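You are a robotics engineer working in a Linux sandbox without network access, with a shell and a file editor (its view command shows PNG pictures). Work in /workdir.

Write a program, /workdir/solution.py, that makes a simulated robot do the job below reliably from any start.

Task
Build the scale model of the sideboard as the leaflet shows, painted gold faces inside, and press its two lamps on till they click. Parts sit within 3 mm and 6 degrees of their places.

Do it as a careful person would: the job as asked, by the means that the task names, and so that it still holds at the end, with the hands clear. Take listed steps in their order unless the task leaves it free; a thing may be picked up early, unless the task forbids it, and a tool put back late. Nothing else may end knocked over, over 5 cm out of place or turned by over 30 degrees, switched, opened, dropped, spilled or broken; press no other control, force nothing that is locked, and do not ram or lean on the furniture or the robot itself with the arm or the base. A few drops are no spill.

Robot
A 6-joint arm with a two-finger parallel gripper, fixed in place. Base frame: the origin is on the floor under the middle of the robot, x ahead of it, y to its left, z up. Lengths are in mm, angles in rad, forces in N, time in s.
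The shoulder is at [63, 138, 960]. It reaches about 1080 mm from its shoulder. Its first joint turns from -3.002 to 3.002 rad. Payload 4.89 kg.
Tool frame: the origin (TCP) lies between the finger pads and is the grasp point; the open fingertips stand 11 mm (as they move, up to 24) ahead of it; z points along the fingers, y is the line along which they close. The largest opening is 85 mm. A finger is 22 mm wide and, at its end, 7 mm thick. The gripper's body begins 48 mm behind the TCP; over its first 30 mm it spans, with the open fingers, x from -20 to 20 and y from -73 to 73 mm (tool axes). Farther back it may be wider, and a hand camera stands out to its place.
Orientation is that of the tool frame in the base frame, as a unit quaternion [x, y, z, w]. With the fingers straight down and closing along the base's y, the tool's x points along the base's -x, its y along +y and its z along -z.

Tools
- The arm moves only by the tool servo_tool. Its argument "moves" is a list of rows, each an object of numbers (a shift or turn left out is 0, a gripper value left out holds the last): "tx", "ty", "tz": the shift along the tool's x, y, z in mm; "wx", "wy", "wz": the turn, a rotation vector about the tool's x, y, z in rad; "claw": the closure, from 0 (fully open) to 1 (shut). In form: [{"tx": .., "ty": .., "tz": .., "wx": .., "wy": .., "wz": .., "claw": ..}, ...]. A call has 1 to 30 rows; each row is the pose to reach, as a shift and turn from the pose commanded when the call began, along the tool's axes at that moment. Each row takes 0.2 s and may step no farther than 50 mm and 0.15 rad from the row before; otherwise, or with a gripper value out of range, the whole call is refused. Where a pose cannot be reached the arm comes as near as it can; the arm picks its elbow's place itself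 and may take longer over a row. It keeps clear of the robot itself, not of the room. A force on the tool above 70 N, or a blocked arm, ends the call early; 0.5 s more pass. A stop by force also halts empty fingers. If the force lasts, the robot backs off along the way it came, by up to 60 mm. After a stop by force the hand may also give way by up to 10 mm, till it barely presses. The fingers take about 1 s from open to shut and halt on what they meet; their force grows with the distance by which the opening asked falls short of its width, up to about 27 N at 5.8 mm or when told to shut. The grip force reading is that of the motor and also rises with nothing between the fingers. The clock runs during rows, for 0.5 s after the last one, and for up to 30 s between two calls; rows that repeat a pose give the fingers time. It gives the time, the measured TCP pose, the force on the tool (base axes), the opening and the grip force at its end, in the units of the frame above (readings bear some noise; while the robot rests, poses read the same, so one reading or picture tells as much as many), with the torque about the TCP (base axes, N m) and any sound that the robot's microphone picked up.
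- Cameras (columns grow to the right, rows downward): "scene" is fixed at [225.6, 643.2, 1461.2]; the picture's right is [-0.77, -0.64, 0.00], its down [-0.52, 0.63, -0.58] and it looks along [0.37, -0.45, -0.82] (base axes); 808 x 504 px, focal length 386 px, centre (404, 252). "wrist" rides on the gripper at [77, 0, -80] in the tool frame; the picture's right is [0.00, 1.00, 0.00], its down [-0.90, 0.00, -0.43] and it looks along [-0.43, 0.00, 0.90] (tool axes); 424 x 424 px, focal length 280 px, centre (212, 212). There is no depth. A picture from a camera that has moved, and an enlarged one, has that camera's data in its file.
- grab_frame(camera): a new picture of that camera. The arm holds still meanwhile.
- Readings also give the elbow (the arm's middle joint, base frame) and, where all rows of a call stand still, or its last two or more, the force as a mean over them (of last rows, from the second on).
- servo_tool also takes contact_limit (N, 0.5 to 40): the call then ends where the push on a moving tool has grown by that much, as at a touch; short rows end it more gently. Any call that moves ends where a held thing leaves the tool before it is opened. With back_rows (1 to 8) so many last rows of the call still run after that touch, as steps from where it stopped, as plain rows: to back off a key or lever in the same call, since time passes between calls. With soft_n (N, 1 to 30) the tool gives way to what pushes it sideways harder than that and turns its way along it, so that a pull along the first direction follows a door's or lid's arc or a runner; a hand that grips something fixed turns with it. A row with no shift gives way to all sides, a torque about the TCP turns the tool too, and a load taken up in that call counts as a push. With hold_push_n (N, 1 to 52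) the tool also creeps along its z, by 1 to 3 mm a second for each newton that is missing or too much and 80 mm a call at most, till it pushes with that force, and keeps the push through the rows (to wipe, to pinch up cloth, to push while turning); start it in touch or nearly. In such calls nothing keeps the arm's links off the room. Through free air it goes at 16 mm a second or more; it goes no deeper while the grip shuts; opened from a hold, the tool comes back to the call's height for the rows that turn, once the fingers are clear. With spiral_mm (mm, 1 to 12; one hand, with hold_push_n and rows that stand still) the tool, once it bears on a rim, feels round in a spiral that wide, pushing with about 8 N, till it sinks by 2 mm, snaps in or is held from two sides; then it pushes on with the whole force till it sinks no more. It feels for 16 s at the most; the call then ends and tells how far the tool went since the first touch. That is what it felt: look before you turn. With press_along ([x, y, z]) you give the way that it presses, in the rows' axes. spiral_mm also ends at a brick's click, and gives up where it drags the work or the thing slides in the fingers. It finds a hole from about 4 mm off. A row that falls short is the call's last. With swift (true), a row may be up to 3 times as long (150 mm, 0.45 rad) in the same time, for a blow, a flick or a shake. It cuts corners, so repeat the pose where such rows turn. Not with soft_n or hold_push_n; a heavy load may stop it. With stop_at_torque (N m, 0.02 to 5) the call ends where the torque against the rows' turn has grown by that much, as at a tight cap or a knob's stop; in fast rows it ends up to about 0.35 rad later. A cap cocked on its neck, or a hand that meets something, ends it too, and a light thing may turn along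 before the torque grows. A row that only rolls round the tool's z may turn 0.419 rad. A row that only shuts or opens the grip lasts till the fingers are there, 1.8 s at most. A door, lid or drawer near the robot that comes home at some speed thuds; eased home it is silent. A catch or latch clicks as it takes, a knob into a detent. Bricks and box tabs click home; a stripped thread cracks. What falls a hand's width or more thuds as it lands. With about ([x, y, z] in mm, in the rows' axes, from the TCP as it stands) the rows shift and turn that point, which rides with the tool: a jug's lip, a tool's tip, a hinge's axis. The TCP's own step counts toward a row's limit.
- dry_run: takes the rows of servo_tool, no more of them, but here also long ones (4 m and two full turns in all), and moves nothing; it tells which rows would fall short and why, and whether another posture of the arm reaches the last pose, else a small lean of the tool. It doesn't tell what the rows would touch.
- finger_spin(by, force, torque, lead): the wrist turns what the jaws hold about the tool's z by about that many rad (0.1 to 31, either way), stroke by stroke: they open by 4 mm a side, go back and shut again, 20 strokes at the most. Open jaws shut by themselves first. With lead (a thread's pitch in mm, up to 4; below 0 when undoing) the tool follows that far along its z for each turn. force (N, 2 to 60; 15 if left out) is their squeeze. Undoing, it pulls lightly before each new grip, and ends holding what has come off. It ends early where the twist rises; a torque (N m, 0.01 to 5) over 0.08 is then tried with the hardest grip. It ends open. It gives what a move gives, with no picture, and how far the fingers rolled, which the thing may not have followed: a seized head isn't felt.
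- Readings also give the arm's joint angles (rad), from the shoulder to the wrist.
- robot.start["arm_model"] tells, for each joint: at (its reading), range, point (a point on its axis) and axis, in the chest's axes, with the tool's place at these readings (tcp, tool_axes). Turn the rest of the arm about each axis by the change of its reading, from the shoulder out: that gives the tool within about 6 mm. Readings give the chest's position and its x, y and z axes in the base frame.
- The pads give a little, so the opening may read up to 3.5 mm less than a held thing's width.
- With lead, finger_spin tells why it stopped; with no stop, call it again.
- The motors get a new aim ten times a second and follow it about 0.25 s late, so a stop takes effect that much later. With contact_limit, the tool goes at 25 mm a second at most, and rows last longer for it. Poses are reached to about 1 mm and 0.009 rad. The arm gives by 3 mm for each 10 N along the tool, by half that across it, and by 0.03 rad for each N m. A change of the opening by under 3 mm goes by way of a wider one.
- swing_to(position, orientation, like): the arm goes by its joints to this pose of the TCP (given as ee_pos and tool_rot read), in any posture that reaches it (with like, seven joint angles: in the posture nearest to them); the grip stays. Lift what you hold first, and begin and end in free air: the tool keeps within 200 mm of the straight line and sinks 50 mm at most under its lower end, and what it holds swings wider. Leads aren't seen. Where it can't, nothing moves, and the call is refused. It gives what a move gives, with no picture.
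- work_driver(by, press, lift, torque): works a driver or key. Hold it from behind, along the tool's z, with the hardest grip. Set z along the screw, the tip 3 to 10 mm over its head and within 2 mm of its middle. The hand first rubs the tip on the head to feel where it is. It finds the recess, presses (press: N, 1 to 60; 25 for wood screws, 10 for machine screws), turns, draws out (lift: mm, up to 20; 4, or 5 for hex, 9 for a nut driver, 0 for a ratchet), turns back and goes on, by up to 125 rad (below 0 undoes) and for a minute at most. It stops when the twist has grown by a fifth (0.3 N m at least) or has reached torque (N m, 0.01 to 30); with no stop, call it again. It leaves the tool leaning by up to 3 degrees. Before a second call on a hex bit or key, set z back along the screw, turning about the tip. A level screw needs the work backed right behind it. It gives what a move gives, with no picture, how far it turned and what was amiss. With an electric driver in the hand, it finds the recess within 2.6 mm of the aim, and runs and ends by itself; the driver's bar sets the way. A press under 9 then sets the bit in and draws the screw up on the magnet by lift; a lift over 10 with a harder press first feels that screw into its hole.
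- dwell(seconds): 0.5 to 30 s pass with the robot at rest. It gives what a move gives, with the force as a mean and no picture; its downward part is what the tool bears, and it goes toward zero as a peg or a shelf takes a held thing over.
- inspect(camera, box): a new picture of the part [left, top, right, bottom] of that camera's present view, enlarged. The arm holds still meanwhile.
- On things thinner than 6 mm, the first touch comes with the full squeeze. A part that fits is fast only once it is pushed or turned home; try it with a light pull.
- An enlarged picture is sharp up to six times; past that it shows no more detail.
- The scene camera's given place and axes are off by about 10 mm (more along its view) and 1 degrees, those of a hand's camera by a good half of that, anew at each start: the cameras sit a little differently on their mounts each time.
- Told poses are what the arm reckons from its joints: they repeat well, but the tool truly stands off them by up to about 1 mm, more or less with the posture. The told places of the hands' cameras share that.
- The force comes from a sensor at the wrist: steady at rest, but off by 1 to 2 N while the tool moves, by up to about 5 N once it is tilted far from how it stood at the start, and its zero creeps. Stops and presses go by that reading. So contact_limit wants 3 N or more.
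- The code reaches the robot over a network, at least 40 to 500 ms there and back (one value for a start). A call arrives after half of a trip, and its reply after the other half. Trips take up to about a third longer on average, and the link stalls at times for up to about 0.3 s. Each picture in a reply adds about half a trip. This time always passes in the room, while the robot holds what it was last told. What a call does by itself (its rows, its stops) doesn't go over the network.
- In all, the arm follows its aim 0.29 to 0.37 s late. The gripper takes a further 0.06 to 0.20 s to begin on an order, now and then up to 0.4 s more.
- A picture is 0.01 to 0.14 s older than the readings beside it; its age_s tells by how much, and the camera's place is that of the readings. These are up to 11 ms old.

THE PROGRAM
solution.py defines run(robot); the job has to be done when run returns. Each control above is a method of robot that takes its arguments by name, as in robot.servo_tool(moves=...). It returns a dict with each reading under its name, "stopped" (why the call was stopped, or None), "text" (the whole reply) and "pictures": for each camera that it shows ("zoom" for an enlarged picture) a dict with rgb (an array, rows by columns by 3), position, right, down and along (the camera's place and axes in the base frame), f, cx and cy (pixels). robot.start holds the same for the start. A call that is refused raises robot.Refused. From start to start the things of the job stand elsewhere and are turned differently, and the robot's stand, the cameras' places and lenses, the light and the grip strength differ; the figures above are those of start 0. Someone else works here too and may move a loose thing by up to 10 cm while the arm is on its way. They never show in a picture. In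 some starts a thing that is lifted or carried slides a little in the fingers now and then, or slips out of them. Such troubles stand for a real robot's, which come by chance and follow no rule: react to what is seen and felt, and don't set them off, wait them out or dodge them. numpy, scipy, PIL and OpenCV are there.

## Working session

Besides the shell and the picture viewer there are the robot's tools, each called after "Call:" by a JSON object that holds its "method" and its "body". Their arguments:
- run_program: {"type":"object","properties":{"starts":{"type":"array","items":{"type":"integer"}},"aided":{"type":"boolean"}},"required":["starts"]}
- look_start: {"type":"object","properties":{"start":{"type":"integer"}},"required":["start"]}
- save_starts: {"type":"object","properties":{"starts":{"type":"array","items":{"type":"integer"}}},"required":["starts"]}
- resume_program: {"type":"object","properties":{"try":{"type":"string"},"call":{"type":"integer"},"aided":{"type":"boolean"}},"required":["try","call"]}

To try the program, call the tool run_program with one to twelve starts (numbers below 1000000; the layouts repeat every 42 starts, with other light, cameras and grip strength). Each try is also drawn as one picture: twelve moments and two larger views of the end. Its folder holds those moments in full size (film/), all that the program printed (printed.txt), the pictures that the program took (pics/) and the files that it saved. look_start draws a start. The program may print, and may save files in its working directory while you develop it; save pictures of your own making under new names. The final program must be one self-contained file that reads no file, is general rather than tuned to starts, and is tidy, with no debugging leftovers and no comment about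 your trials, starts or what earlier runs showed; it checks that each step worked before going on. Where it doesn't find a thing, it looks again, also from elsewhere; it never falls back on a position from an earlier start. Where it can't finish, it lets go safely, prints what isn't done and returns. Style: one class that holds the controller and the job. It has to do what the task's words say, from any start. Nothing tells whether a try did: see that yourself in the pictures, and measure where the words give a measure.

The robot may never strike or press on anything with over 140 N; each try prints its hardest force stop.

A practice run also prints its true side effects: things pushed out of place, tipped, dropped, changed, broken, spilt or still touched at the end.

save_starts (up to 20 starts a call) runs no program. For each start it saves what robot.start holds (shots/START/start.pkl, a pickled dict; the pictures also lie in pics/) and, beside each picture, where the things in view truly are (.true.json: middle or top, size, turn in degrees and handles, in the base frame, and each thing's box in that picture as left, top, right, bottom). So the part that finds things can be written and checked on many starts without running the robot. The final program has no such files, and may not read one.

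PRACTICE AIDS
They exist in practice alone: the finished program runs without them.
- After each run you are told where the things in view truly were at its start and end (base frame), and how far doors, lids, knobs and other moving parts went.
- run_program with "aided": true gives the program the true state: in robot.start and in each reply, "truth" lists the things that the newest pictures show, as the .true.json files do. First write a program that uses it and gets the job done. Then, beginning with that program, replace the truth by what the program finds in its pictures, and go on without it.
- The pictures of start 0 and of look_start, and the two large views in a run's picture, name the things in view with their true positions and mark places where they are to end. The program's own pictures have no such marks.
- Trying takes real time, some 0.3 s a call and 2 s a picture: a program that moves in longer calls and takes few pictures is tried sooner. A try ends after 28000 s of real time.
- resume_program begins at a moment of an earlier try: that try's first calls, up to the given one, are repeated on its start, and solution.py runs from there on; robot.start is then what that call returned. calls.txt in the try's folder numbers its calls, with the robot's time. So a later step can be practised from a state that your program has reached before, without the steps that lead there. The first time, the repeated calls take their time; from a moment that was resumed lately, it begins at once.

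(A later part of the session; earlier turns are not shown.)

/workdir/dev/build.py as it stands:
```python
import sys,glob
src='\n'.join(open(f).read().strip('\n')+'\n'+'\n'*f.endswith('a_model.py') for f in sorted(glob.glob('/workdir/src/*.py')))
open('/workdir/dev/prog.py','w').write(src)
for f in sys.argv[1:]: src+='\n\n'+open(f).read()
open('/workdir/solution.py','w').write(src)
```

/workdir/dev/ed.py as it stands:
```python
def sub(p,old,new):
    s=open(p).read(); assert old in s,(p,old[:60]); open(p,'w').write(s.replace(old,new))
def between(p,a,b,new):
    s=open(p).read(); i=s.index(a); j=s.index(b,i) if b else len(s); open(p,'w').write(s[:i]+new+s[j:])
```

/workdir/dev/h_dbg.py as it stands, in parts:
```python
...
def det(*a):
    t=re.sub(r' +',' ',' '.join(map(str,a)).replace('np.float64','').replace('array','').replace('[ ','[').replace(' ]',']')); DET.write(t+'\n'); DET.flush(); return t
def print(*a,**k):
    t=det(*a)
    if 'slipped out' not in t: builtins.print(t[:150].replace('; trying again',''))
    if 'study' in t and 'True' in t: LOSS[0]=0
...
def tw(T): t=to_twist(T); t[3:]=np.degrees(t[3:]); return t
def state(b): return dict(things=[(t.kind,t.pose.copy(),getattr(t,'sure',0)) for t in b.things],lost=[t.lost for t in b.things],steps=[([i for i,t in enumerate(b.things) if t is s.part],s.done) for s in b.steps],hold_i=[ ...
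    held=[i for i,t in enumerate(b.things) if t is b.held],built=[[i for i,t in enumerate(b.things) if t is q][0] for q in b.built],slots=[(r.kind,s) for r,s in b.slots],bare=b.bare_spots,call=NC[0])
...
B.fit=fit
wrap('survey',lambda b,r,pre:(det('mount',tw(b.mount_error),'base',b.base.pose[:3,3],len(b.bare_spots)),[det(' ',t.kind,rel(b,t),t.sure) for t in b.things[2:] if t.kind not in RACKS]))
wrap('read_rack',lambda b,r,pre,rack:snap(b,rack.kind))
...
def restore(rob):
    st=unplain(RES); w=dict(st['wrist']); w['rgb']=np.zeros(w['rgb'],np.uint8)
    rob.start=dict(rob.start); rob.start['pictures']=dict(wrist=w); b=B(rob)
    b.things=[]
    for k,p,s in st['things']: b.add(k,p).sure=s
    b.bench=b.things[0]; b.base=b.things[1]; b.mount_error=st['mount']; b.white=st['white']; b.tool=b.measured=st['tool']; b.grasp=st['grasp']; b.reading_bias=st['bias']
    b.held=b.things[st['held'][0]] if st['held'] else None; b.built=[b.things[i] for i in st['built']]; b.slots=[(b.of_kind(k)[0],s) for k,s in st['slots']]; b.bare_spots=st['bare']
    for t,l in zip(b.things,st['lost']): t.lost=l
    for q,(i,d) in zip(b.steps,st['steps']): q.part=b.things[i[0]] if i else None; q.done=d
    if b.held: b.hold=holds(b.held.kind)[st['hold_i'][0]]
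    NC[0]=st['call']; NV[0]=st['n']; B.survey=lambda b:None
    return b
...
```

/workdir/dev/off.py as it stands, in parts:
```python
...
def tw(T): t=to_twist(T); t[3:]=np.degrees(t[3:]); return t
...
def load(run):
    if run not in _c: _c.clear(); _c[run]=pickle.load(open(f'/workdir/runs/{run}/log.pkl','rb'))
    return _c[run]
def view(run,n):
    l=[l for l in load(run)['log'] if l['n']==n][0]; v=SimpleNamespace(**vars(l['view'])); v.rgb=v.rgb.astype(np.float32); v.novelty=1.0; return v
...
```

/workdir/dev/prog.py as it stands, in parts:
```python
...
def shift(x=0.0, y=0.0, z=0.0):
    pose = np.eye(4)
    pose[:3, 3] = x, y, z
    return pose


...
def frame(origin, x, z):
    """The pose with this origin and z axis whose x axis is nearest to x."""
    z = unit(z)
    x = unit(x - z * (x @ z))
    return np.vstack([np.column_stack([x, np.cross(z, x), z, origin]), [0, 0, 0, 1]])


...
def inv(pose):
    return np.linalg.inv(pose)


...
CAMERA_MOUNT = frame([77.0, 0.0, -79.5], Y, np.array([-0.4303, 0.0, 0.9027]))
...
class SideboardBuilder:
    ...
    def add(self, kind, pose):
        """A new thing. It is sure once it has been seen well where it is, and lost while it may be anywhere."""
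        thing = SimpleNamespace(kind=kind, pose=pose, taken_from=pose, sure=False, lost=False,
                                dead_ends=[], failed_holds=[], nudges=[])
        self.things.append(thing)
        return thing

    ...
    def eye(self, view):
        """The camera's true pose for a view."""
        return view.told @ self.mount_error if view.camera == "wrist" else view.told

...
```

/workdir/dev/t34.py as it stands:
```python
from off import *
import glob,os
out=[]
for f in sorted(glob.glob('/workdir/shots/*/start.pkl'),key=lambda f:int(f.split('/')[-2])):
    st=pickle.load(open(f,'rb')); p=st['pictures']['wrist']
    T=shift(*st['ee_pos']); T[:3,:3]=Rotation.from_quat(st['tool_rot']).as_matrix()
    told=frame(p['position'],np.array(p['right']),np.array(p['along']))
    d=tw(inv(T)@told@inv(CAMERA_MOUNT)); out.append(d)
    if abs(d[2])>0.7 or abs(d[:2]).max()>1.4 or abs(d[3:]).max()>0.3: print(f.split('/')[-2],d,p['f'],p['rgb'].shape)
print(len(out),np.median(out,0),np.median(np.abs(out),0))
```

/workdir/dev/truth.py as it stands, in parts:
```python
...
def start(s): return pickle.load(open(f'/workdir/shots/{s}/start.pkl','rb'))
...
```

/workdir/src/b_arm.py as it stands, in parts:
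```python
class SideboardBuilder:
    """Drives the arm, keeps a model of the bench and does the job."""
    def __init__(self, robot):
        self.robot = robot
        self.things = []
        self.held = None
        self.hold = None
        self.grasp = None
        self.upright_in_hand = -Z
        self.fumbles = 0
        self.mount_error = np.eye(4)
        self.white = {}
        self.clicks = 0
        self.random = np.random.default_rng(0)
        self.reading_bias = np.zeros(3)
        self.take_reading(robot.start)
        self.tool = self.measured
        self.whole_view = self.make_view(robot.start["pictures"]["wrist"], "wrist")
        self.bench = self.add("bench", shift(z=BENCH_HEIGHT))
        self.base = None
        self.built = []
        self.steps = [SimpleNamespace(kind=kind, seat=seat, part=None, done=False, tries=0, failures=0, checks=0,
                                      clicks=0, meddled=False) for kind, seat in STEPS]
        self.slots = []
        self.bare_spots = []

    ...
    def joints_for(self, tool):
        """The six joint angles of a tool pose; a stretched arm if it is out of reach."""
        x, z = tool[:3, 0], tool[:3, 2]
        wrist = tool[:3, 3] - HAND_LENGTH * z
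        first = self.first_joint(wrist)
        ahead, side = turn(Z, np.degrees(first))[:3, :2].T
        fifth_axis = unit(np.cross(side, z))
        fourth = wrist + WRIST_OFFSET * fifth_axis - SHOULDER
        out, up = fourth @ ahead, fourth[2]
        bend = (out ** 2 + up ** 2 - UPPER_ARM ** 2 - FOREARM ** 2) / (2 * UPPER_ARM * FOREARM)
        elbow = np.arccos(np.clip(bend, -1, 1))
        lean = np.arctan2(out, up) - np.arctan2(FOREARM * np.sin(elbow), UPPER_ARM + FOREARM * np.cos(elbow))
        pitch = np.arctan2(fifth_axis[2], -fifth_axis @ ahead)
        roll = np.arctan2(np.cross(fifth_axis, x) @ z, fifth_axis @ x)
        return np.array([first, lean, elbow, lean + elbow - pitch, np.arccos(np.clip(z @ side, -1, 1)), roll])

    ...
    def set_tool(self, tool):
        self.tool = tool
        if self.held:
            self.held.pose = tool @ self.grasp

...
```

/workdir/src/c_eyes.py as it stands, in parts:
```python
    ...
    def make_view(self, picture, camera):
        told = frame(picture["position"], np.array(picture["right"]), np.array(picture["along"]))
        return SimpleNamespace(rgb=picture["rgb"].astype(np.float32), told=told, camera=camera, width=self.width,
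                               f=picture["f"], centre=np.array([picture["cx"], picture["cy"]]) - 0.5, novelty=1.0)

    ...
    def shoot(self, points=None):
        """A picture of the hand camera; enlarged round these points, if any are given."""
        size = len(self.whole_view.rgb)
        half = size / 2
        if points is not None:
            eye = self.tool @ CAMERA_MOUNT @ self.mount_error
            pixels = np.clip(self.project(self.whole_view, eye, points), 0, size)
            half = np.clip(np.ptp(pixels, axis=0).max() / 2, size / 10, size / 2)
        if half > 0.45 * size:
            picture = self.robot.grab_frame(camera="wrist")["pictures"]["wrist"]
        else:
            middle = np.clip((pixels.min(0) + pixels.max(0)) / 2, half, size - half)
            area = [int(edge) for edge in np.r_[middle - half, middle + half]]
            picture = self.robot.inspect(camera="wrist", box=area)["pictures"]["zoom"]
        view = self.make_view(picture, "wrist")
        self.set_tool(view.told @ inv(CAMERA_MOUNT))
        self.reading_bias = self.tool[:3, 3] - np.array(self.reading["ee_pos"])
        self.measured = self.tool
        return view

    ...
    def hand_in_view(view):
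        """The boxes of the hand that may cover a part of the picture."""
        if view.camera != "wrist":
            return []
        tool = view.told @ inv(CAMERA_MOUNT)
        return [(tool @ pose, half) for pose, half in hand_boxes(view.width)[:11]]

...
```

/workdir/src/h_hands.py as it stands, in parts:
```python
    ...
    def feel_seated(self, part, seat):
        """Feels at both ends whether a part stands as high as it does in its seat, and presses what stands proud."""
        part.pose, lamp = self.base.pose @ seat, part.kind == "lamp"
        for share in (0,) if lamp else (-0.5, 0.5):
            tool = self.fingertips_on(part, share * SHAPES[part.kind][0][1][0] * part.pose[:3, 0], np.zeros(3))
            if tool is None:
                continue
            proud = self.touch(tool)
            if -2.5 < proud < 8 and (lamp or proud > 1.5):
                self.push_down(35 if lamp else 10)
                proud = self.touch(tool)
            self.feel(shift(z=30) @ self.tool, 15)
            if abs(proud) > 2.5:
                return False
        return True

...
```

Call:
{"method": "save_starts", "body": {"starts": [168,169,170,171,172,173,174,175,176,177,178,179,180,181,182,183,184,185,186,187]}}

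```text
shots/168: start.pkl, pics/000_scene.true.json, pics/000_wrist.true.json
shots/169: start.pkl, pics/000_scene.true.json, pics/000_wrist.true.json
shots/170: start.pkl, pics/000_scene.true.json, pics/000_wrist.true.json
shots/171: start.pkl, pics/000_scene.true.json, pics/000_wrist.true.json
shots/172: start.pkl, pics/000_scene.true.json, pics/000_wrist.true.json
shots/173: start.pkl, pics/000_scene.true.json, pics/000_wrist.true.json
shots/174: start.pkl, pics/000_scene.true.json, pics/000_wrist.true.json
shots/175: start.pkl, pics/000_scene.true.json, pics/000_wrist.true.json
shots/176: start.pkl, pics/000_scene.true.json, pics/000_wrist.true.json
shots/177: start.pkl, pics/000_scene.true.json, pics/000_wrist.true.json
shots/178: start.pkl, pics/000_scene.true.json, pics/000_wrist.true.json
shots/179: start.pkl, pics/000_scene.true.json, pics/000_wrist.true.json
shots/180: start.pkl, pics/000_scene.true.json, pics/000_wrist.true.json
shots/181: start.pkl, pics/000_scene.true.json, pics/000_wrist.true.json
shots/182: start.pkl, pics/000_scene.true.json, pics/000_wrist.true.json
shots/183: start.pkl, pics/000_scene.true.json, pics/000_wrist.true.json
shots/184: start.pkl, pics/000_scene.true.json, pics/000_wrist.true.json
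shots/185: start.pkl, pics/000_scene.true.json, pics/000_wrist.true.json
shots/186: start.pkl, pics/000_scene.true.json, pics/000_wrist.true.json
shots/187: start.pkl, pics/000_scene.true.json, pics/000_wrist.true.json
```

Call:
{"method": "save_starts", "body": {"starts": [210,211,212,213,214,215,216,217,218,219,220,221,222,223,224,225,226,227,228,229]}}

```text
shots/210: start.pkl, pics/000_scene.true.json, pics/000_wrist.true.json
shots/211: start.pkl, pics/000_scene.true.json, pics/000_wrist.true.json
shots/212: start.pkl, pics/000_scene.true.json, pics/000_wrist.true.json
shots/213: start.pkl, pics/000_scene.true.json, pics/000_wrist.true.json
shots/214: start.pkl, pics/000_scene.true.json, pics/000_wrist.true.json
shots/215: start.pkl, pics/000_scene.true.json, pics/000_wrist.true.json
shots/216: start.pkl, pics/000_scene.true.json, pics/000_wrist.true.json
shots/217: start.pkl, pics/000_scene.true.json, pics/000_wrist.true.json
shots/218: start.pkl, pics/000_scene.true.json, pics/000_wrist.true.json
shots/219: start.pkl, pics/000_scene.true.json, pics/000_wrist.true.json
shots/220: start.pkl, pics/000_scene.true.json, pics/000_wrist.true.json
shots/221: start.pkl, pics/000_scene.true.json, pics/000_wrist.true.json
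shots/222: start.pkl, pics/000_scene.true.json, pics/000_wrist.true.json
shots/223: start.pkl, pics/000_scene.true.json, pics/000_wrist.true.json
shots/224: start.pkl, pics/000_scene.true.json, pics/000_wrist.true.json
shots/225: start.pkl, pics/000_scene.true.json, pics/000_wrist.true.json
shots/226: start.pkl, pics/000_scene.true.json, pics/000_wrist.true.json
shots/227: start.pkl, pics/000_scene.true.json, pics/000_wrist.true.json
shots/228: start.pkl, pics/000_scene.true.json, pics/000_wrist.true.json
shots/229: start.pkl, pics/000_scene.true.json, pics/000_wrist.true.json
```

Call:
{"method": "save_starts", "body": {"starts": [252,253,254,255,256,257,258,259,260,261,262,263,264,265,266,267,268,269,270,138]}}

```text
shots/252: start.pkl, pics/000_scene.true.json, pics/000_wrist.true.json
shots/253: start.pkl, pics/000_scene.true.json, pics/000_wrist.true.json
shots/254: start.pkl, pics/000_scene.true.json, pics/000_wrist.true.json
shots/255: start.pkl, pics/000_scene.true.json, pics/000_wrist.true.json
shots/256: start.pkl, pics/000_scene.true.json, pics/000_wrist.true.json
shots/257: start.pkl, pics/000_scene.true.json, pics/000_wrist.true.json
shots/258: start.pkl, pics/000_scene.true.json, pics/000_wrist.true.json
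shots/259: start.pkl, pics/000_scene.true.json, pics/000_wrist.true.json
shots/260: start.pkl, pics/000_scene.true.json, pics/000_wrist.true.json
shots/261: start.pkl, pics/000_scene.true.json, pics/000_wrist.true.json
shots/262: start.pkl, pics/000_scene.true.json, pics/000_wrist.true.json
shots/263: start.pkl, pics/000_scene.true.json, pics/000_wrist.true.json
shots/264: start.pkl, pics/000_scene.true.json, pics/000_wrist.true.json
shots/265: start.pkl, pics/000_scene.true.json, pics/000_wrist.true.json
shots/266: start.pkl, pics/000_scene.true.json, pics/000_wrist.true.json
shots/267: start.pkl, pics/000_scene.true.json, pics/000_wrist.true.json
shots/268: start.pkl, pics/000_scene.true.json, pics/000_wrist.true.json
shots/269: start.pkl, pics/000_scene.true.json, pics/000_wrist.true.json
shots/270: start.pkl, pics/000_scene.true.json, pics/000_wrist.true.json
shots/138: start.pkl, pics/000_scene.true.json, pics/000_wrist.true.json
```

```bash
cd /workdir/dev; python3 t34.py; cat > t35.py <<'E'
from off import *
import glob,os
seen=set()
for d in sorted(glob.glob('/workdir/runs/*/log.pkl')):
    n=d.split('start')[-1].split('/')[0]
    if n in seen or int(n)<20: continue
    try:
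        st=pickle.load(open(d,'rb'))['start']; p=st['pictures']['wrist']
        if st['t']>1: continue
    except Exception as e: continue
    seen.add(n)
    T=shift(*st['ee_pos']); T[:3,:3]=Rotation.from_quat(st['tool_rot']).as_matrix()
    told=frame(p['position'],np.array(p['right']),np.array(p['along']))
    d=tw(inv(T)@told@inv(CAMERA_MOUNT))
    if abs(d[2])>0.7 or abs(d[:2]).max()>1.4 or abs(d[3:]).max()>0.3: print(n,d)
print(len(seen))
E
python3 t35.py
```

```text
138 [-2.3  0.6  4.   0.1 -0.1 -0.1] 280.0 (424, 424, 3)
260 [-2.   0.7  5.  -0.   0.  -0. ] 280.0 (424, 424, 3)
266 [ 4.1  0.7  2.4 -0.1  0.  -0.1] 280.0 (424, 424, 3)
80 [-0.1  0.   0.1  0.  -0.   0. ] [0.4 0.5 0.2 0.  0.  0. ]
58 [ 1.8 -0.5  0.9 -0.   0.1 -0. ]
138 [-2.3  0.6  4.   0.1 -0.1 -0.1]
50
```

```bash
cd /workdir; sed -n 80,200p src/c_eyes.py; cat src/e_survey.py
```

```text
        return mask

    def viewpoint(self, target, distance, heading, tilt, rise=8):
        """The tool pose whose camera sees the target from this heading and tilt (degrees off upright).

        The target then lies `rise` degrees above the picture's middle, clear of the fingers.
        """
        along = np.sin(np.radians(tilt)) * heading - np.cos(np.radians(tilt)) * Z
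        camera = frame(target - distance * along, np.cross(heading, -Z), along) @ turn(X, -rise)
        return camera @ inv(CAMERA_MOUNT @ self.mount_error)

    def exposure(self, part, eye):
        """How well a part's faces show from a point, from 0 to 1."""
        painted = [(normal, marks) for paint, normal, marks in PAINTS[part.kind] if paint != "wood"]
        points = apply(part.pose, np.concatenate([marks for _, marks in painted]))
        normals = np.concatenate([[part.pose[:3, :3] @ normal] * len(marks) for normal, marks in painted])
        facing = np.clip(2 * (unit(eye - points) * normals).sum(1), 0, 1)
        return min(1.0, 3.7 * np.mean(facing * ~self.hidden(eye, points, self.boxes_of(self.others(part)), 2)))

    def go_to_see(self, target, distance, heading=None, tilt=22, part=None, floor=0):
        """Goes to the free viewpoint nearest to the one asked for that shows a part well, if one is given.

        The hand stays at least `floor` over the bench.
        """
        heading = self.outward(target) if heading is None else heading
        boxes = self.boxes_of(self.others(self.held))
        cloud = self.loaded_cloud(self.width if self.held else OPEN)
        choices = [(abs(swing) / 2 + abs(lean) + 50 * scale, swing, tilt + lean, distance * scale)
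                   for swing in (0, 20, -20, 45, -45, 75, -75, 110, -110, 180)
                   for lean in (0, 10, -10, -20, 20, 30, 40, 55) for scale in (1, 1.2, 1.5, 1.9) if tilt + lean < 70]
        best, least = None, np.inf
        for cost, swing, slant, way in sorted(choices, key=lambda choice: choice[0]):
            if cost >= least:
                break
            tool = self.viewpoint(target, way, apply(turn(Z, swing), heading), slant)
            if tool[2, 3] > BENCH_HEIGHT + floor and self.reach_margin(tool) > 0.05:
                cost += 150 * (1 - self.exposure(part, (tool @ CAMERA_MOUNT)[:3, 3])) if part else 0
                if cost < least and self.clearance(tool, cloud, boxes) > 25:
                    best, least = tool, cost
        if best is None:
            raise Trouble("no place to look from")
        self.travel(best, None if self.held else OPEN)

    # ------------------------------------------------------------------ finding things by colour

    def colours(self, view):
        """Maps of redness, yellowness and brightness against the bench's grey."""
        if not hasattr(view, "colours"):
            level = np.log(cv2.GaussianBlur(view.rgb, (0, 0), 0.7) + 8)
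            maps = np.dstack([level[..., 0] - level[..., 1], level[..., 1] - level[..., 2], level[..., 1]])
            lit = maps[maps[..., 2] > np.percentile(maps[..., 2], 40)]
            dull = lit[lit[:, 1] < np.percentile(lit[:, 1], 60)]
            grey = np.median(dull, axis=0)
            grey[:2] = self.white.get(view.camera, grey[:2])
            view.grey, view.colours = grey, (maps - grey).astype(np.float32)
        return view.colours

    def paint_map(self, view, paint):
        """How much each pixel looks like a paint, from 0 to 1."""
        def ramp(values, none, full):
            return np.clip((values - none) / (full - none), 0, 1)

        red, yellow, light = cv2.split(self.colours(view))
        warm = ramp(yellow + red, 0.12, 0.26) * ramp(red, 0.0, 0.07)
        gold = warm * ramp(yellow - 2 * red, -0.02, 0.06)
        green = ramp(red, 0.03, -0.04) * ramp(yellow - 2 * red, 0.03, 0.12)
        maps = {"warm": warm, "gold": gold, "wood": warm - gold, "green": green, "warm on green": warm - green,
                "coloured": np.maximum(warm, green), "sheen": np.maximum(green, ramp(red, -0.01, -0.035)),
                "cream": ramp(light, 0.05, 0.2) * ramp(yellow, 0.0, 0.035) * ramp(yellow, 0.18, 0.12),
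                "linen": ramp(yellow, 0.015, 0.045) * ramp(yellow, 0.28, 0.22) * ramp(np.abs(red - 0.065), 0.08, 0.05),
                "bare": ramp(np.abs(light), 0.35, 0.25) * ramp(np.hypot(red, yellow), 0.04, 0.025)}
        return maps[paint] * view.novelty

    def likeness(self, thing, views):
        """How well the paints that the views show on a thing agree with its kind, from 0 to 1."""
        shares = []
        for paint, normal, points in PAINTS.get(thing.kind, []):
            values = []
            for view in views:
                squarely = unit(apply(inv(thing.pose), self.eye(view)[:3, 3]) - points) @ normal > 0.35
                shown = apply(thing.pose, points[self.in_sight(view, thing, points) & squarely])
                columns, rows = np.round(self.project(view, self.eye(view), shown)).astype(int).T
                values.extend(self.paint_map(view, paint)[rows, columns] if len(shown) else [])
            if len(values) > 2:
                shares.append(np.mean(values))
        return float(np.mean(shares)) if shares else float(thing.kind not in PAINTS)

    def plan_view(self, views, paint, grid, height, without=()):
        """A paint's map of the level plane at this height over the bench, as the views agree on it."""
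        points = np.dstack([grid[0], grid[1], np.full(grid[0].shape, self.bench.pose[2, 3] + height)])
        layers = []
        for view in views:
            eye = self.eye(view)
            picture = self.paint_map(view, paint).copy()
            picture[self.cover(view, self.hand_in_view(view) + self.boxes_of(without)) > 0] = np.nan
            pixels = self.project(view, eye, points).astype(np.float32)
            layers.append(cv2.remap(picture, pixels[..., 0], pixels[..., 1], cv2.INTER_LINEAR, borderValue=np.nan))
        layers = np.sort(layers, axis=0)
        seen = np.isfinite(layers).sum(0)
        return np.take_along_axis(layers, (np.maximum(seen - 1, 0) // 2)[None], 0)[0]

    @staticmethod
    def match_patch(plan, grid, length, breadth, count):
        """The poses of the best patches of this size in a plan view that have less paint all round them."""
        cell, ring = grid[0][0, 1] - grid[0][0, 0], max(10, breadth / 8)
        seen = np.isfinite(plan).astype(np.float32)
        plan = np.nan_to_num(plan).astype(np.float32)
        reach = int(np.hypot(length / 2 + ring, breadth / 2 + ring) / cell) + 1
        dx, dy = np.meshgrid(*[np.arange(-reach, reach + 1) * cell] * 2)
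        yaws, scores = np.arange(0, 180, 4 if length > 150 else 9), []
        for c, s in zip(np.cos(np.radians(yaws)), np.sin(np.radians(yaws))):
            x, y = np.abs(c * dx + s * dy) - length / 2, np.abs(c * dy - s * dx) - breadth / 2
            zones = [(x < 0) & (y < 0), (x > 0) & (x < ring) & (y < 0), (y > 0) & (y < ring) & (x < 0)]
            kernels = [(zone / zone.sum()).astype(np.float32) for zone in zones]
            inside, ends, sides = (cv2.filter2D(plan, -1, k, borderType=cv2.BORDER_CONSTANT)
                                   / np.maximum(cv2.filter2D(seen, -1, k, borderType=cv2.BORDER_CONSTANT), 0.7)
                                   for k in kernels)
            scores.append(inside - (ends + sides) / 2)
        scores, found = np.array(scores), []
        while len(found) < count and scores.max() > 0.2:
            layer, row, column = np.unravel_index(np.argmax(scores), scores.shape)
    # ------------------------------------------------------------------ the first look round

    def calibrate(self, views):
        """Finds how the hand camera really sits on its mount, from views of the base."""
        start, corners = self.base.pose, np.array(LINES["base"])[:, 0]
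        sights = []
        for view in views:
            self.base.pose = start
            if self.fit([self.base], [view], (35, 35, 35, 1.5, 1.5, 2), tries=12000) > 0.6:
                sights.append((view, self.project(view, self.eye(view), apply(self.base.pose, corners))))
        if len(sights) < 4:
            raise Trouble("the base is not seen clearly enough")

        def misses(values):
            self.base.pose = start @ shift(*values[:3]) @ turn(Z, values[3])
            self.mount_error = from_twist(values[4:] / [1, 1, 1, 200, 200, 200])
            return np.ravel([self.project(view, self.eye(view), apply(self.base.pose, corners)) - pixels
                             for view, pixels in sights])

        misses(least_squares(misses, np.zeros(10), loss="soft_l1").x)
        score = self.fit([self.base], views, (3, 3, 3, 0.01, 0.01, 1), tries=0, mount_spread=(3, 3, 3, 1, 1, 1))
        self.bench.pose = shift(z=self.base.pose[2, 3])
        return score

    @staticmethod
    def lookalikes(kind, pose):
        """A pose and those others that could be mistaken for it."""
        if kind not in PANELS:
            return [pose]
        return [pose @ shift(z=PANEL_HEIGHT / 2) @ turn(Z, spin) @ turn(Y, roll) @ shift(z=-PANEL_HEIGHT / 2)
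                for roll in range(0, 360, 180 if kind == "back panel" else 90)
                for spin in ((0,) if kind == "divider" else (0, 180))]

    def plausibility(self, thing, views):
        """1 for a part in plain sight that rests on something; less if it is hidden, floats or sinks in."""
        if thing.kind not in PAINTS:
            return 1.0
        boxes, shape = self.boxes_of(self.others(thing)), SHAPES[thing.kind]
        core = self.skin([(shape[0][0], shape[0][1] - 2.5)], 2.5)
        sunk = 2.5 - self.distance(apply(thing.pose, core), boxes, 5.0).min()
        afloat = self.distance(apply(thing.pose, self.skin(shape, 5)), boxes).min()
        shown = np.mean([len(self.seen_edges(view, thing)[0]) for view in views])
        return min(1.0, np.sqrt(shown / 150)) / (1 + max((sunk - 2) / 2.5, (afloat - 3) / 4, 0) ** 2)

    def rank(self, thing, views, spread, guesses):
        """Fits a thing from each guess. Returns the scores for edges, paint and place with the poses, the best first.

        A place where the fingers have found nothing to work on ranks lower than its score.
        """
        ranking = [(0.0, 0.0, thing.pose)]
        for thing.pose, tries in itertools.product(guesses, (0, 4800)):
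            score = self.fit([thing], views, spread, tries=tries) * (0.3 + 0.7 * self.likeness(thing, views))
            score *= self.plausibility(thing, views)
            tried = sum(np.linalg.norm(self.middle(thing) - place) < 12 for place in thing.dead_ends)
            ranking.append((score / (1 + 0.3 * tried), score, thing.pose))
        return [row[1:] for row in sorted(ranking, key=lambda row: -row[0])]

    def identify(self, thing, views, spread, guesses):
        """Gives a thing the best pose that these guesses lead to, and returns its score."""
        score, thing.pose = self.rank(thing, views, spread, guesses)[0]
        return score

    def patch_guesses(self, thing, views, grid):
        """The poses that patches of a thing's paint suggest for it, all over the grid."""
        known = [other for other in self.others(thing, self.bench) if other.kind not in RACKS or thing.kind in RACKS]
        guesses = []
        for paint, length, breadth, height, pose in PATCHES[thing.kind]:
            plan = self.plan_view(views, paint, grid, height, known)
            for patch in self.match_patch(plan, grid, length, breadth, 3):
                if patch[:3, 1] @ self.outward(patch[:3, 3]) < 0:
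                    patch = patch @ turn(Z, 180)
                guesses += [shift(z=self.bench.pose[2, 3] + height) @ patch @ turn(Z, yaw) @ pose
                            for yaw in ((0, 180) if thing.kind in PANELS else (0,))]
        return guesses

    def search(self, thing, views, grid, spread):
        return self.identify(thing, views, spread, self.patch_guesses(thing, views, grid))

    def find_leaflet(self, views):
        """Finds the leaflet, which leans behind the model, by its outline."""
        guesses = [self.base.pose @ shift(x, y) @ turn(Z, yaw)
                   for x in (-180, -60, 60, 180) for y in (190, 270) for yaw in (-14, 0, 14)]
        leaflet = self.add("leaflet", guesses[0])
        best = [pose for _, pose in self.rank(leaflet, views, (70, 50, 1, 1, 0.5, 9), guesses)[:3]]
        self.identify(leaflet, views, (40, 25, 1, 1, 0.5, 4), 2 * best)

    def look_down(self, target, heading=None, tilt=10):
        """A wide picture from high above the bench."""
        self.go_to_see(target, 435 / np.cos(np.radians(tilt)), heading, tilt, floor=320)
        return self.shoot()

    def find_base(self):
        """Finds the base from high above: first where the fixed camera suggests, then all along the bench."""
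        scene = self.make_view(self.robot.start["pictures"]["scene"], "scene")
        grid = self.grid_round(SHOULDER + 200 * X, 900, 5)
        paint, length, breadth, height, _ = PATCHES["base"][0]
        hints = self.match_patch(self.plan_view([scene], paint, grid, height), grid, length, breadth, 2)
        places = [hint[:3, 3] for hint in hints] + [apply(turn(Z, yaw), 700 * X) for yaw in (0, 30, 60, -30, 90, -60)]
        base = SimpleNamespace(kind="base", pose=np.eye(4), dead_ends=[])
        for place in places:
            place = np.r_[place[:2], BENCH_HEIGHT]
            try:
                view = self.look_down(place)
            except Trouble:
                continue
            if self.search(base, [view], self.grid_round(place, 330, 4), (15, 15, 45, 0.01, 0.01, 4)) > 0.7:
                self.base = self.add("base", base.pose)
                return view
        raise Trouble("the base is not to be seen")

    def survey(self):
        """Finds the base, calibrates the hand camera on it and maps the rest of the bench."""
        self.bench.pose = shift(z=BENCH_HEIGHT - 20)
        self.set_width(OPEN)
        views = [self.find_base()]
        origin, close = self.base.pose, []
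        for swing, tilt in ((0, 8), (85, 28), (85, -2), (0, 45), (-85, -2), (-85, 28)):
            self.go_to_see(self.middle(self.base), 260, apply(turn(Z, swing), origin[:3, 1]), tilt, floor=170)
            close.append(self.shoot())
        self.calibrate(close)
        self.built = [self.base]
        origin = self.base.pose
        for x, y, tilt in ((280, -20, 10), (280, 220, 32), (0, 220, 32), (-320, 220, 32), (-320, -20, 10)):
            views.append(self.look_down(apply(origin, [x, y, 0]), origin[:3, 1], tilt))
        self.white["wrist"] = np.median([view.grey[:2] for view in views if self.colours(view) is not None], axis=0)
        grid = self.grid_round(origin[:3, 3], 580, 4)
        self.find_leaflet(views)
        for kind in RACKS:
            if self.search(self.add(kind, np.eye(4)), views, grid, (12, 12, 1, 0.1, 0.1, 5)) < 0.45:
                self.things.pop()
        for rack in self.of_kind(*RACK_SLOTS):
            self.read_rack(rack)
        for kind in ("shelf", "top", "lamp", "divider", "end panel", "back panel") + DOORS:
            while len(self.of_kind(kind)) < sum(step == kind for step, _ in STEPS):
                part = self.add(kind, origin)
                score = self.search(part, views, grid, ANY_WAY if kind in PANELS else (10, 10, 1.5, 1, 1, 7))
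                part.sure, part.lost = score > 0.55 and kind not in PANELS, score < 0.15
        bare = np.nan_to_num(self.plan_view(views, "bare", grid, 0)).astype(np.float32)
        free = cv2.blur(bare, (27, 27))[::8, ::8] > 0.96
        self.bare_spots = [np.array([x, y, origin[2, 3]]) for x, y in zip(*(g[::8, ::8][free] for g in grid))]

    def read_rack(self, rack):
        """Finds which panels stand in a rack's slots, and which way round."""
        kinds, places = RACK_SLOTS[rack.kind]
        views = []
        for swing in (-55, 55) if rack.kind == "end rack" else (0,):
            self.go_to_see(self.middle(rack) + 35 * Z, 250, apply(turn(Z, swing), self.base.pose[:3, 1]), 45)
            views.append(self.shoot())
        slots = [rack.pose @ shift(x, y, RACK) @ turn(Z, yaw) for x, y, yaw in places]
        panels = [self.add(kinds[0], slot) for slot in slots]
        readings = [{None: (0.35, slot)} for slot in slots]
        for part, slot, reading in zip(panels, slots, readings):
            for part.kind in sorted(set(kinds) - {None}):
                score = self.identify(part, views, (5, 3, 0.3, 0.3, 0.3, 2), [slot, slot @ turn(Z, 180)])
                reading[part.kind] = score, part.pose
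        order = max(itertools.permutations(kinds), key=lambda row: sum(r[kind][0] for r, kind in zip(readings, row)))
        for part, kind, reading in zip(panels, order, readings):
            part.kind = kind if reading[kind][0] > 0.35 else None
            part.pose, part.sure = reading[part.kind][1], True
            self.slots.append((rack, part.pose))
        self.things = [thing for thing in self.things if thing.kind]
```

```bash
cd /workdir/dev; cat > t36.py <<'E'
from off import *
import glob,os
np.set_printoptions(precision=2)
res={7:[],12:[]}
for d in sorted(glob.glob('/workdir/runs/046*'))+sorted(glob.glob('/workdir/runs/045*'))+sorted(glob.glob('/workdir/runs/039*')):
    run=os.path.basename(d); L=load(run)['log']; out=[]
    for N in (7,12,len(L)):
        views=[SimpleNamespace(told=l['view'].told,tcp=(l['view'].told@inv(CAMERA_MOUNT))[:3,3]-l['state']['bias']) for l in L[:N]]
        rows = [np.hstack([view.told[:3, :3], np.eye(3)]) for view in views] + [np.diag([0, 0, 0, 0.3, 0.3, 1])]
        gaps = [view.tcp - view.told[:3, 3] for view in views] + [np.zeros(6)]
        tcp = np.linalg.lstsq(np.concatenate(rows), np.concatenate(gaps), rcond=None)[0][:3]
        out.append(-CAMERA_MOUNT[:3,:3]@tcp-CAMERA_MOUNT[:3,3])
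    res[7].append(out[0]-out[2]); res[12].append(out[1]-out[2])
    print(run,*out)
print(np.std(res[7],0),np.std(res[12],0))
E
python3 t36.py
```

```text
046_start126 [-0.18  0.12  0.03] [-0.07  0.12 -0.01] [-0.1   0.02 -0.33]
046_start127 [-0.02 -0.05 -0.21] [-0.04 -0.07 -0.29] [-0.07 -0.04 -0.31]
046_start128 [ 0.05 -0.06 -0.12] [ 0.06 -0.03 -0.26] [-0.11 -0.05 -0.39]
046_start129 [-0.16  0.08  0.02] [-0.13  0.04 -0.04] [-0.07  0.04 -0.37]
046_start130 [-0.1  -0.14 -0.33] [-0.15 -0.15 -0.33] [-0.12 -0.06 -0.32]
046_start131 [-0.07  0.07 -0.15] [-0.07  0.08 -0.24] [-0.07 -0.01 -0.36]
046_start132 [-0.   -0.15  0.11] [-0.06 -0.15 -0.04] [-0.07 -0.06 -0.43]
046_start133 [-0.01  0.11 -0.17] [-0.03  0.11 -0.16] [-0.07  0.05 -0.43]
046_start135 [-0.05 -0.    0.  ] [-0.02 -0.01  0.11] [-0.06  0.02 -0.37]
046_start136 [-0.07  0.04 -0.05] [-0.05  0.05 -0.17] [-0.08  0.1  -0.41]
046_start137 [-0.07 -0.12  0.05] [-0.07 -0.07 -0.03] [-0.07 -0.06 -0.43]
046_start138 [-2.05 -0.04  3.95] [-2.02  0.01  4.03] [-2.08  0.09  3.77]
045_start101 [-0.08 -0.03  0.  ] [-0.12 -0.04  0.02] [-0.06 -0.12 -0.28]
045_start102 [-0.06  0.18  0.03] [-0.01  0.14 -0.06] [-0.07  0.06 -0.34]
045_start103 [-0.05  0.06 -0.05] [-0.09  0.05 -0.15] [-0.06 -0.02 -0.38]
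045_start134 [-0.1   0.02 -0.07] [-0.02  0.03 -0.16] [-0.06 -0.02 -0.43]
045_start96 [-0.12  0.07 -0.23] [-0.13  0.   -0.21] [-0.06 -0.02 -0.48]
045_start98 [-0.08  0.08 -0.14] [-0.05  0.06 -0.17] [-0.09  0.01 -0.42]
039_start88 [-0.02  0.02 -0.04] [-0.08  0.   -0.11] [-0.07 -0.03 -0.38]
039_start89 [-0.04 -0.09 -0.13] [-0.06 -0.1  -0.2 ] [-0.07 -0.   -0.38]
039_start90 [-0.16  0.06 -0.04] [-0.12  0.09 -0.07] [-0.06  0.11 -0.43]
039_start91 [-0.09  0.04  0.01] [-0.06  0.05 -0.04] [-0.11 -0.01 -0.28]
039_start93 [-0.15 -0.07 -0.01] [-0.14 -0.02 -0.22] [-0.1   0.   -0.52]
039_start94 [-0.13  0.04 -0.25] [-0.08 -0.01 -0.31] [-0.09  0.06 -0.34]
[0.06 0.07 0.13] [0.05 0.06 0.12]
```

```bash
cd /workdir; python3 - <<'E'
import sys; sys.path.insert(0,'dev')
from ed import *
sub('src/b_arm.py',"        self.mount_error = np.eye(4)\n","        self.mount = CAMERA_MOUNT\n        self.mount_error = np.eye(4)\n")
sub('src/c_eyes.py','''                               f=picture["f"], centre=np.array([picture["cx"], picture["cy"]]) - 0.5, novelty=1.0)''','''                               f=picture["f"], centre=np.array([picture["cx"], picture["cy"]]) - 0.5, novelty=1.0,
                               tcp=np.array(self.reading["ee_pos"]))''')
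sub('src/c_eyes.py',"eye = self.tool @ CAMERA_MOUNT @ self.mount_error","eye = self.tool @ self.mount @ self.mount_error")
sub('src/c_eyes.py','''        self.set_tool(view.told @ inv(CAMERA_MOUNT))
        self.reading_bias = self.tool[:3, 3] - np.array(self.reading["ee_pos"])''','''        self.set_tool(view.told @ inv(self.mount))
        self.reading_bias = self.tool[:3, 3] - view.tcp''')
sub('src/c_eyes.py','''    @staticmethod
    def hand_in_view(view):''','''    def hand_in_view(self, view):''')
sub('src/c_eyes.py',"tool = view.told @ inv(CAMERA_MOUNT)","tool = view.told @ inv(self.mount)")
sub('src/c_eyes.py',"inv(CAMERA_MOUNT @ self.mount_error)","inv(self.mount @ self.mount_error)")
sub('src/c_eyes.py',"(tool @ CAMERA_MOUNT)","(tool @ self.mount)")
sub('src/e_survey.py','''    @staticmethod
    def lookalikes(''','''    def find_told_mount(self, views):
        """Finds where on the tool the hand camera is told to be. The TCP's readings are off by a small, fixed shift."""
        rows = [np.hstack([view.told[:3, :3], np.eye(3)]) for view in views] + [np.diag([0, 0, 0, 0.3, 0.3, 1])]
        gaps = [view.tcp - view.told[:3, 3] for view in views] + [np.zeros(6)]
        tcp = np.linalg.lstsq(np.concatenate(rows), np.concatenate(gaps), rcond=None)[0][:3]
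        self.mount = frame(np.zeros(3), CAMERA_MOUNT[:3, 0], CAMERA_MOUNT[:3, 2]) @ shift(*-tcp)

    @staticmethod
    def lookalikes(''')
sub('src/e_survey.py','''        self.white["wrist"] = np.median''','''        self.find_told_mount(views + close)
        self.white["wrist"] = np.median''')
sub('dev/h_dbg.py',"mount=b.mount_error,","mount=b.mount_error,told=b.mount,")
sub('dev/h_dbg.py',"b.mount_error=st['mount'];","b.mount_error=st['mount']; b.mount=st.get('told',CAMERA_MOUNT);")
sub('dev/h_dbg.py',"det('mount',tw(b.mount_error),","det('mount',tw(b.mount_error),(b.mount-CAMERA_MOUNT)[:3,3],")
sub('dev/off.py',"b.mount_error=st['mount'];","b.mount_error=st['mount']; b.mount=st.get('told',CAMERA_MOUNT);")
E
grep -n "hand_in_view" src/*.py | head; cd dev; cat > t37.py <<'E'
from off import *
import glob,os,json
rows=[];bs=[]
for f in sorted(glob.glob('/workdir/shots/*/start.pkl'),key=lambda f:int(f.split('/')[-2])):
    st=pickle.load(open(f,'rb')); p=st['pictures']['scene']
    b=SideboardBuilder(SimpleNamespace(start=st))
    q=np.array(st['joint angles'] if 'joint angles' in st else st['joint_angles'])
    rows.append(np.r_[st['ee_pos'],tw(b.tool)[3:],p['position'],p['f'],st['width'],q])
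    t=json.load(open(f.replace('start.pkl','pics/000_scene.true.json'))); t=t['things'] if isinstance(t,dict) else t
    bs+= [x['centre'][2] for x in t if 'base' in x['name']]
    last=st
rows=np.array(rows); print(last.keys()); print(rows.min(0)); print(rows.max(0)); print(min(bs),max(bs),len(bs))
print(np.ptp([np.r_[pickle.load(open(f,'rb'))[[k for k in last if 'chest' in k and 'pos' in k][0]]] for f in glob.glob('/workdir/shots/*/start.pkl')],axis=0))
E
cd ..; python3 dev/build.py; cd dev; python3 t37.py
```

```text
src/c_eyes.py:67:    def hand_in_view(self, view):
src/c_eyes.py:174:            picture[self.cover(view, self.hand_in_view(view) + self.boxes_of(without)) > 0] = np.nan
src/d_fit.py:27:                             (self.hand_in_view(view), -0.3)):
src/f_find.py:33:        known = cv2.dilate(known, np.ones((5, 5))) | self.cover(view, self.hand_in_view(view))[..., None]
src/f_find.py:69:            ranges = self.range_map(view, self.boxes_of(self.others(part)) + self.hand_in_view(view))
dict_keys(['stopped', 'text', 't', 'ee_pos', 'tool_rot', 'force', 'wrist_torque', 'width', 'grip_force', 'joint angles', 'elbow', 'chest position', 'chest axes', 'pictures', 'arm_model'])
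[ -23.2 -136.2  991.2   -0.2 -180.    -0.4   49.  -640.3 1298.9  270.2   85.    -0.5   -0.3    0.     1.4    1.7    1.6   -0.5]
[ 640.2  589.  1098.6    0.7  180.     0.4  408.6  654.4 1469.   417.2   85.3    1.5    0.2    0.     2.1    2.     1.6    1.5]
766.0 766.0 46
[0.7 0.4 0.4]
```

```bash
cd /workdir; python3 - <<'E'
import sys; sys.path.insert(0,'dev')
from ed import *
sub('src/h_hands.py',"if -2.5 < proud < 8 and","if -4 < proud < 8 and")
sub('src/h_hands.py',"if abs(proud) > 2.5:","if not -4 < proud < 2.5:")
E
grep -n "back panel" runs/046_start135/detail.txt | head -5; awk '/^back panel/{f=1} f{print; n++} n>48{exit}' runs/046_start135/detail.txt | cut -c1-170 | grep -v " base v\| id "
```

```text
12: id back panel [0.89, 0.89, 0.27, 0.27]
27: back panel [ -0.1 130. 15.7 -180. 0.1] True
99:back panel #178 (5, ([25.4, 0. , 63.6]), (-0.94), 2.5, 'base')
107: home back panel #195 True [0.3 -0.7 -1.1 -0. 0.1 0.3]
109: seated back panel v65 False [0.38, 0.49] [ 0.5 -10.4 1.4] true-est [-0. -9.3 -16.6] tilt 14/1 t 442.1
back panel #178 (5, ([25.4, 0. , 63.6]), (-0.94), 2.5, 'base')
 pre v58 0.86 [ 0. 129.8 15.7 180. 0.1]
 pre v59 0.83 [ 0.2 130. 15.7 180. 0.1]
 grasp v60 #186 0.71 [0.3 0.5 0.2] true-est [0. 0.1 0.5] tilt 0/0
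 grasp v61 #189 0.56 [-1.7 6. 0.2] true-est [ 1.5 -0. -14.9] tilt 2/0
 grasp v63 #192 0.40 [-1.7 6. 0.2] true-est [ 0.7 -0.2 -15.6] tilt 3/0
 grasp v64 #194 0.47 [-1.6 5.8 0.2] true-est [-0.7 -4.4 -14.8] tilt 7/0
 home back panel #195 True [0.3 -0.7 -1.1 -0. 0.1 0.3]
 seated back panel v65 False [0.38, 0.49] [ 0.5 -10.4 1.4] true-est [-0. -9.3 -16.6] tilt 14/1 t 442.1
 study v68 back panel False 0.06 [ 3.6 29.5 24.4 -179.1 2.4] true-est [4.2 -8.2 0.5] tilt 14/2
 rummage v72 back panel True 0.19 [-1.5 122.4 22.6 -0. 95.4] true-est [1.5 36.6 56.6] tilt 14/95
 study v75 back panel False 0.18 [18.6 122.2 27. 0. 97.4] true-est [-18.2 35.5 55.7] tilt 14/97
 rummage v79 back panel False 0.15 [-7.6 -32.3 67.8 180. 10.7] true-est [-7.4 -64.6 -55.1] tilt 14/11
 rummage v83 back panel False 0.14 [42.4 -27.6 130.1 0.2 178.5] true-est [-41. -62.6 54.9] tilt 14/178
 rummage v87 back panel True 0.49 [-23.6 42.2 27.9 179.9 12.7] true-est [-23.6 0.3 -2.] tilt 14/13
 study v90 back panel True 0.67 [ -1. 42. 25.4 -180. 12.7] true-est [-0.9 -0.9 0.3] tilt 14/13
back panel #256 None
 touch #259 -1.1 [0.1, 1.2, 1.8]
 drag [-31.8 31.8 0.] tool z -0.97
 nudge #262
 find_model #269
```

```bash
cd /workdir; awk '/^end panel/{f=1} f{print; n++} n>45{exit}' runs/046_start128/detail.txt | cut -c1-170 | grep -v " id "; echo; awk '/^divider/{f=1} f{print; n++} n>25{exit}' runs/046_start131/detail.txt | cut -c1-170 | grep -v " id "
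```

```text
end panel #62 (5, ([0. , 0. , 64.4]), (-1.0), 0.0, 'base')
 pre v27 0.75 [229.7 85.1 15.7 89.8 0.1]
 pre v28 0.80 [229.6 84.9 15.7 89.6 0.1]
 grasp v29 #71 0.52 [-0.1 0.2 -0.] true-est [0.6 1.2 0.3] tilt 0/0
 grasp v30 #76 0.73 [-0.1 0. -0.] true-est [0.9 -0.9 0.8] tilt 0/0
 base v31 True 0.82 [-0.1 0.1 -0.]
 grasp v32 #79 0.70 [-0.1 0. -0.] true-est [1.8 -1.1 -0.2] tilt 0/0
 grasp v33 #81 0.62 [-0.1 0. -0.] true-est [1.1 -1.6 0.6] tilt 0/0
 home end panel #82 True [0.2 0.5 -0.6 -0.1 -0.2 -0.2]
 base v34 True 0.84 [0.2 -0.1 -0.]
 seated end panel v34 True [0.75, 0.76] [0.1 -0.3 0.3] true-est [0.9 -1.3 0.3] tilt 0/0 t 198.3
end panel #86 (5, ([0. , 0. , 64.4]), (-1.0), 0.0, 'base')
 pre v35 0.79 [350. 85.5 15.7 -89.9 0.1]
 pre v36 0.78 [349.8 85.5 15.7 -89.8 0.1]
 grasp v37 #95 0.77 [-0.2 -0.2 0.3] true-est [-0.7 -1. 0.3] tilt 0/0
 grasp v38 #100 0.33 [-0.2 13.5 0.3] true-est [4.1 1.3 -6.2] tilt 14/0
 base v39 True 0.79 [-0.1 0.2 0.]
 grasp v40 #103 0.54 [-0.2 13.6 0.3] true-est [4.1 1.2 -5.6] tilt 14/0
 home end panel #105 True [-3.9 -0.9 4.4 0.6 0.4 0.4]
 base v41 True 0.89 [0.3 -0. 0.]
 seated end panel v41 False [0.25, 0.16] [0.3 -0.1 1.] true-est [4. 1.5 3.2] tilt 8/1 t 256.2
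 base v42 True 0.83 [-0.1 0.1 0.]
 base v43 True 0.86 [-0.2 0.1 0.]
 base v44 True 0.89 [-0.1 0. 0.]
 study v44 end panel True 0.55 [125.8 0.5 55.6 90.3 7.7] true-est [-0.4 1.5 -0.5] tilt 8/8
 base v45 True 0.89 [-0.2 -0.1 0.]
 seated end panel v45 False [0.24, 0.28] [0.1 0. 0.5] true-est [3.6 0.6 3.] tilt 8/1 t 289.5
 base v46 True 0.85 [0. 0.1 0.]
 base v47 True 0.86 [0. 0. -0.]
 base v48 True 0.89 [0.1 -0. -0.]
 study v48 end panel True 0.65 [125.8 0.6 55.5 90. 7.7] true-est [-0.5 1.4 -0.3] tilt 8/8
end panel #127 (5, ([0. , 0. , 64.4]), (-0.99), 0.0, 'base')
 pre v49 0.70 [125.9 0.5 55.5 90.2 7.7]
 pre v50 0.67 [126. 0.6 55.5 90.2 7.7]
 grasp v51 #134 0.59 [0.4 -0.1 -0.2] true-est [0.1 1.4 -0.3] tilt 8/8
 grasp v52 #137 0.63 [0.4 -0.2 -0.2] true-est [-0.5 1.3 0.1] tilt 0/0
 base v53 True 0.75 [0. 0.1 0.]
 grasp v54 #140 0.67 [0.4 -0.1 -0.2] true-est [-0.5 1.3 -0.3] tilt 0/0
 home end panel #142 True [0.6 -0.3 -3.3 -0.2 -0.5 -1.5]
 base v55 True 0.89 [-0. -0.1 -0.]
 seated end panel v55 True [0.78, 0.79] [0.2 -0.1 0.7] true-est [-0.6 0.5 0.1] tilt 0/0 t 365.9
 touch #150 0.0 [0.3, 0.0, 1.4]

divider #42 ((49.0), ([0. , 18.9, 26.4]), (-0.85), 5.5, 'base')
 pre v20 0.61 [431.4 14.4 7.6 -116.4 88.2]
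 pre v21 0.55 [431.4 13.6 7.6 -116.3 88.2]
 grasp v22 #50 0.56 [-0.5 -0.6 -0.] true-est [0.6 -1. 0.2] tilt 88/88
 grasp v23 #53 0.63 [-3.7 1.8 0.9] true-est [0.4 -0.6 1.2] tilt 1/1
 base v24 True 0.78 [0.2 -0.3 0.1]
 grasp v25 #56 0.66 [-3.6 1.7 0.9] true-est [-0. -0.4 1.5] tilt 0/0
 home divider #58 False [0.3 -4.2 -6.2 -0.2 0.4 2.2]
 grasp v26 #61 0.33 [1.4 -2.5 -3.4] true-est [0.5 0.1 1.5] tilt 5/4
 grasp v27 #63 0.41 [1.2 -2.5 -3.9] true-est [0.4 -0. 1.7] tilt 1/0
 #65 it sank and bears again, or is held from two sides; the commanded pose is now the w=48.8 
 home divider #65 True [-1. 0.9 -3. -0.5 0.1 0.7]
 base v28 True 0.91 [-0.1 -0.1 -0.]
 seated divider v28 True [0.74, 0.73] [0.3 -0.2 0.4] true-est [-0.6 -0.2 -0.4] tilt 0/0 t 187.3
end panel #70 (5, ([0. , 0. , 64.4]), (-1.0), 0.0, 'base')
 pre v29 0.75 [229. 86.1 16.1 89.5 0.1]
 pre v30 0.80 [228.8 86. 16.1 89.5 0.1]
 grasp v31 #79 0.66 [0.1 -0.8 0.] true-est [0.2 -0.2 -0.6] tilt 0/0
 grasp v32 #84 0.58 [0.1 -0.1 0.] true-est [1.5 0.1 -2.9] tilt 0/0
 base v33 True 0.88 [-0. 0.1 -0.]
 grasp v34 #87 0.65 [0.1 0.6 0.] true-est [1.5 -0.2 -1.4] tilt 0/0
 home end panel #88 True [-0.2 0. -0.2 0.1 0.1 -0.2]
 base v35 True 0.86 [-0.1 -0.2 0.]
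 seated end panel v35 True [0.7, 0.74] [0.3 -0.1 0.5] true-est [1.1 0.1 -0.5] tilt 0/0 t 227.8
end panel #92 (5, ([0. , 0. , 64.4]), (-1.0), 0.0, 'base')
 pre v36 0.71 [349.7 87. 16.1 -89.9 0.1]
```

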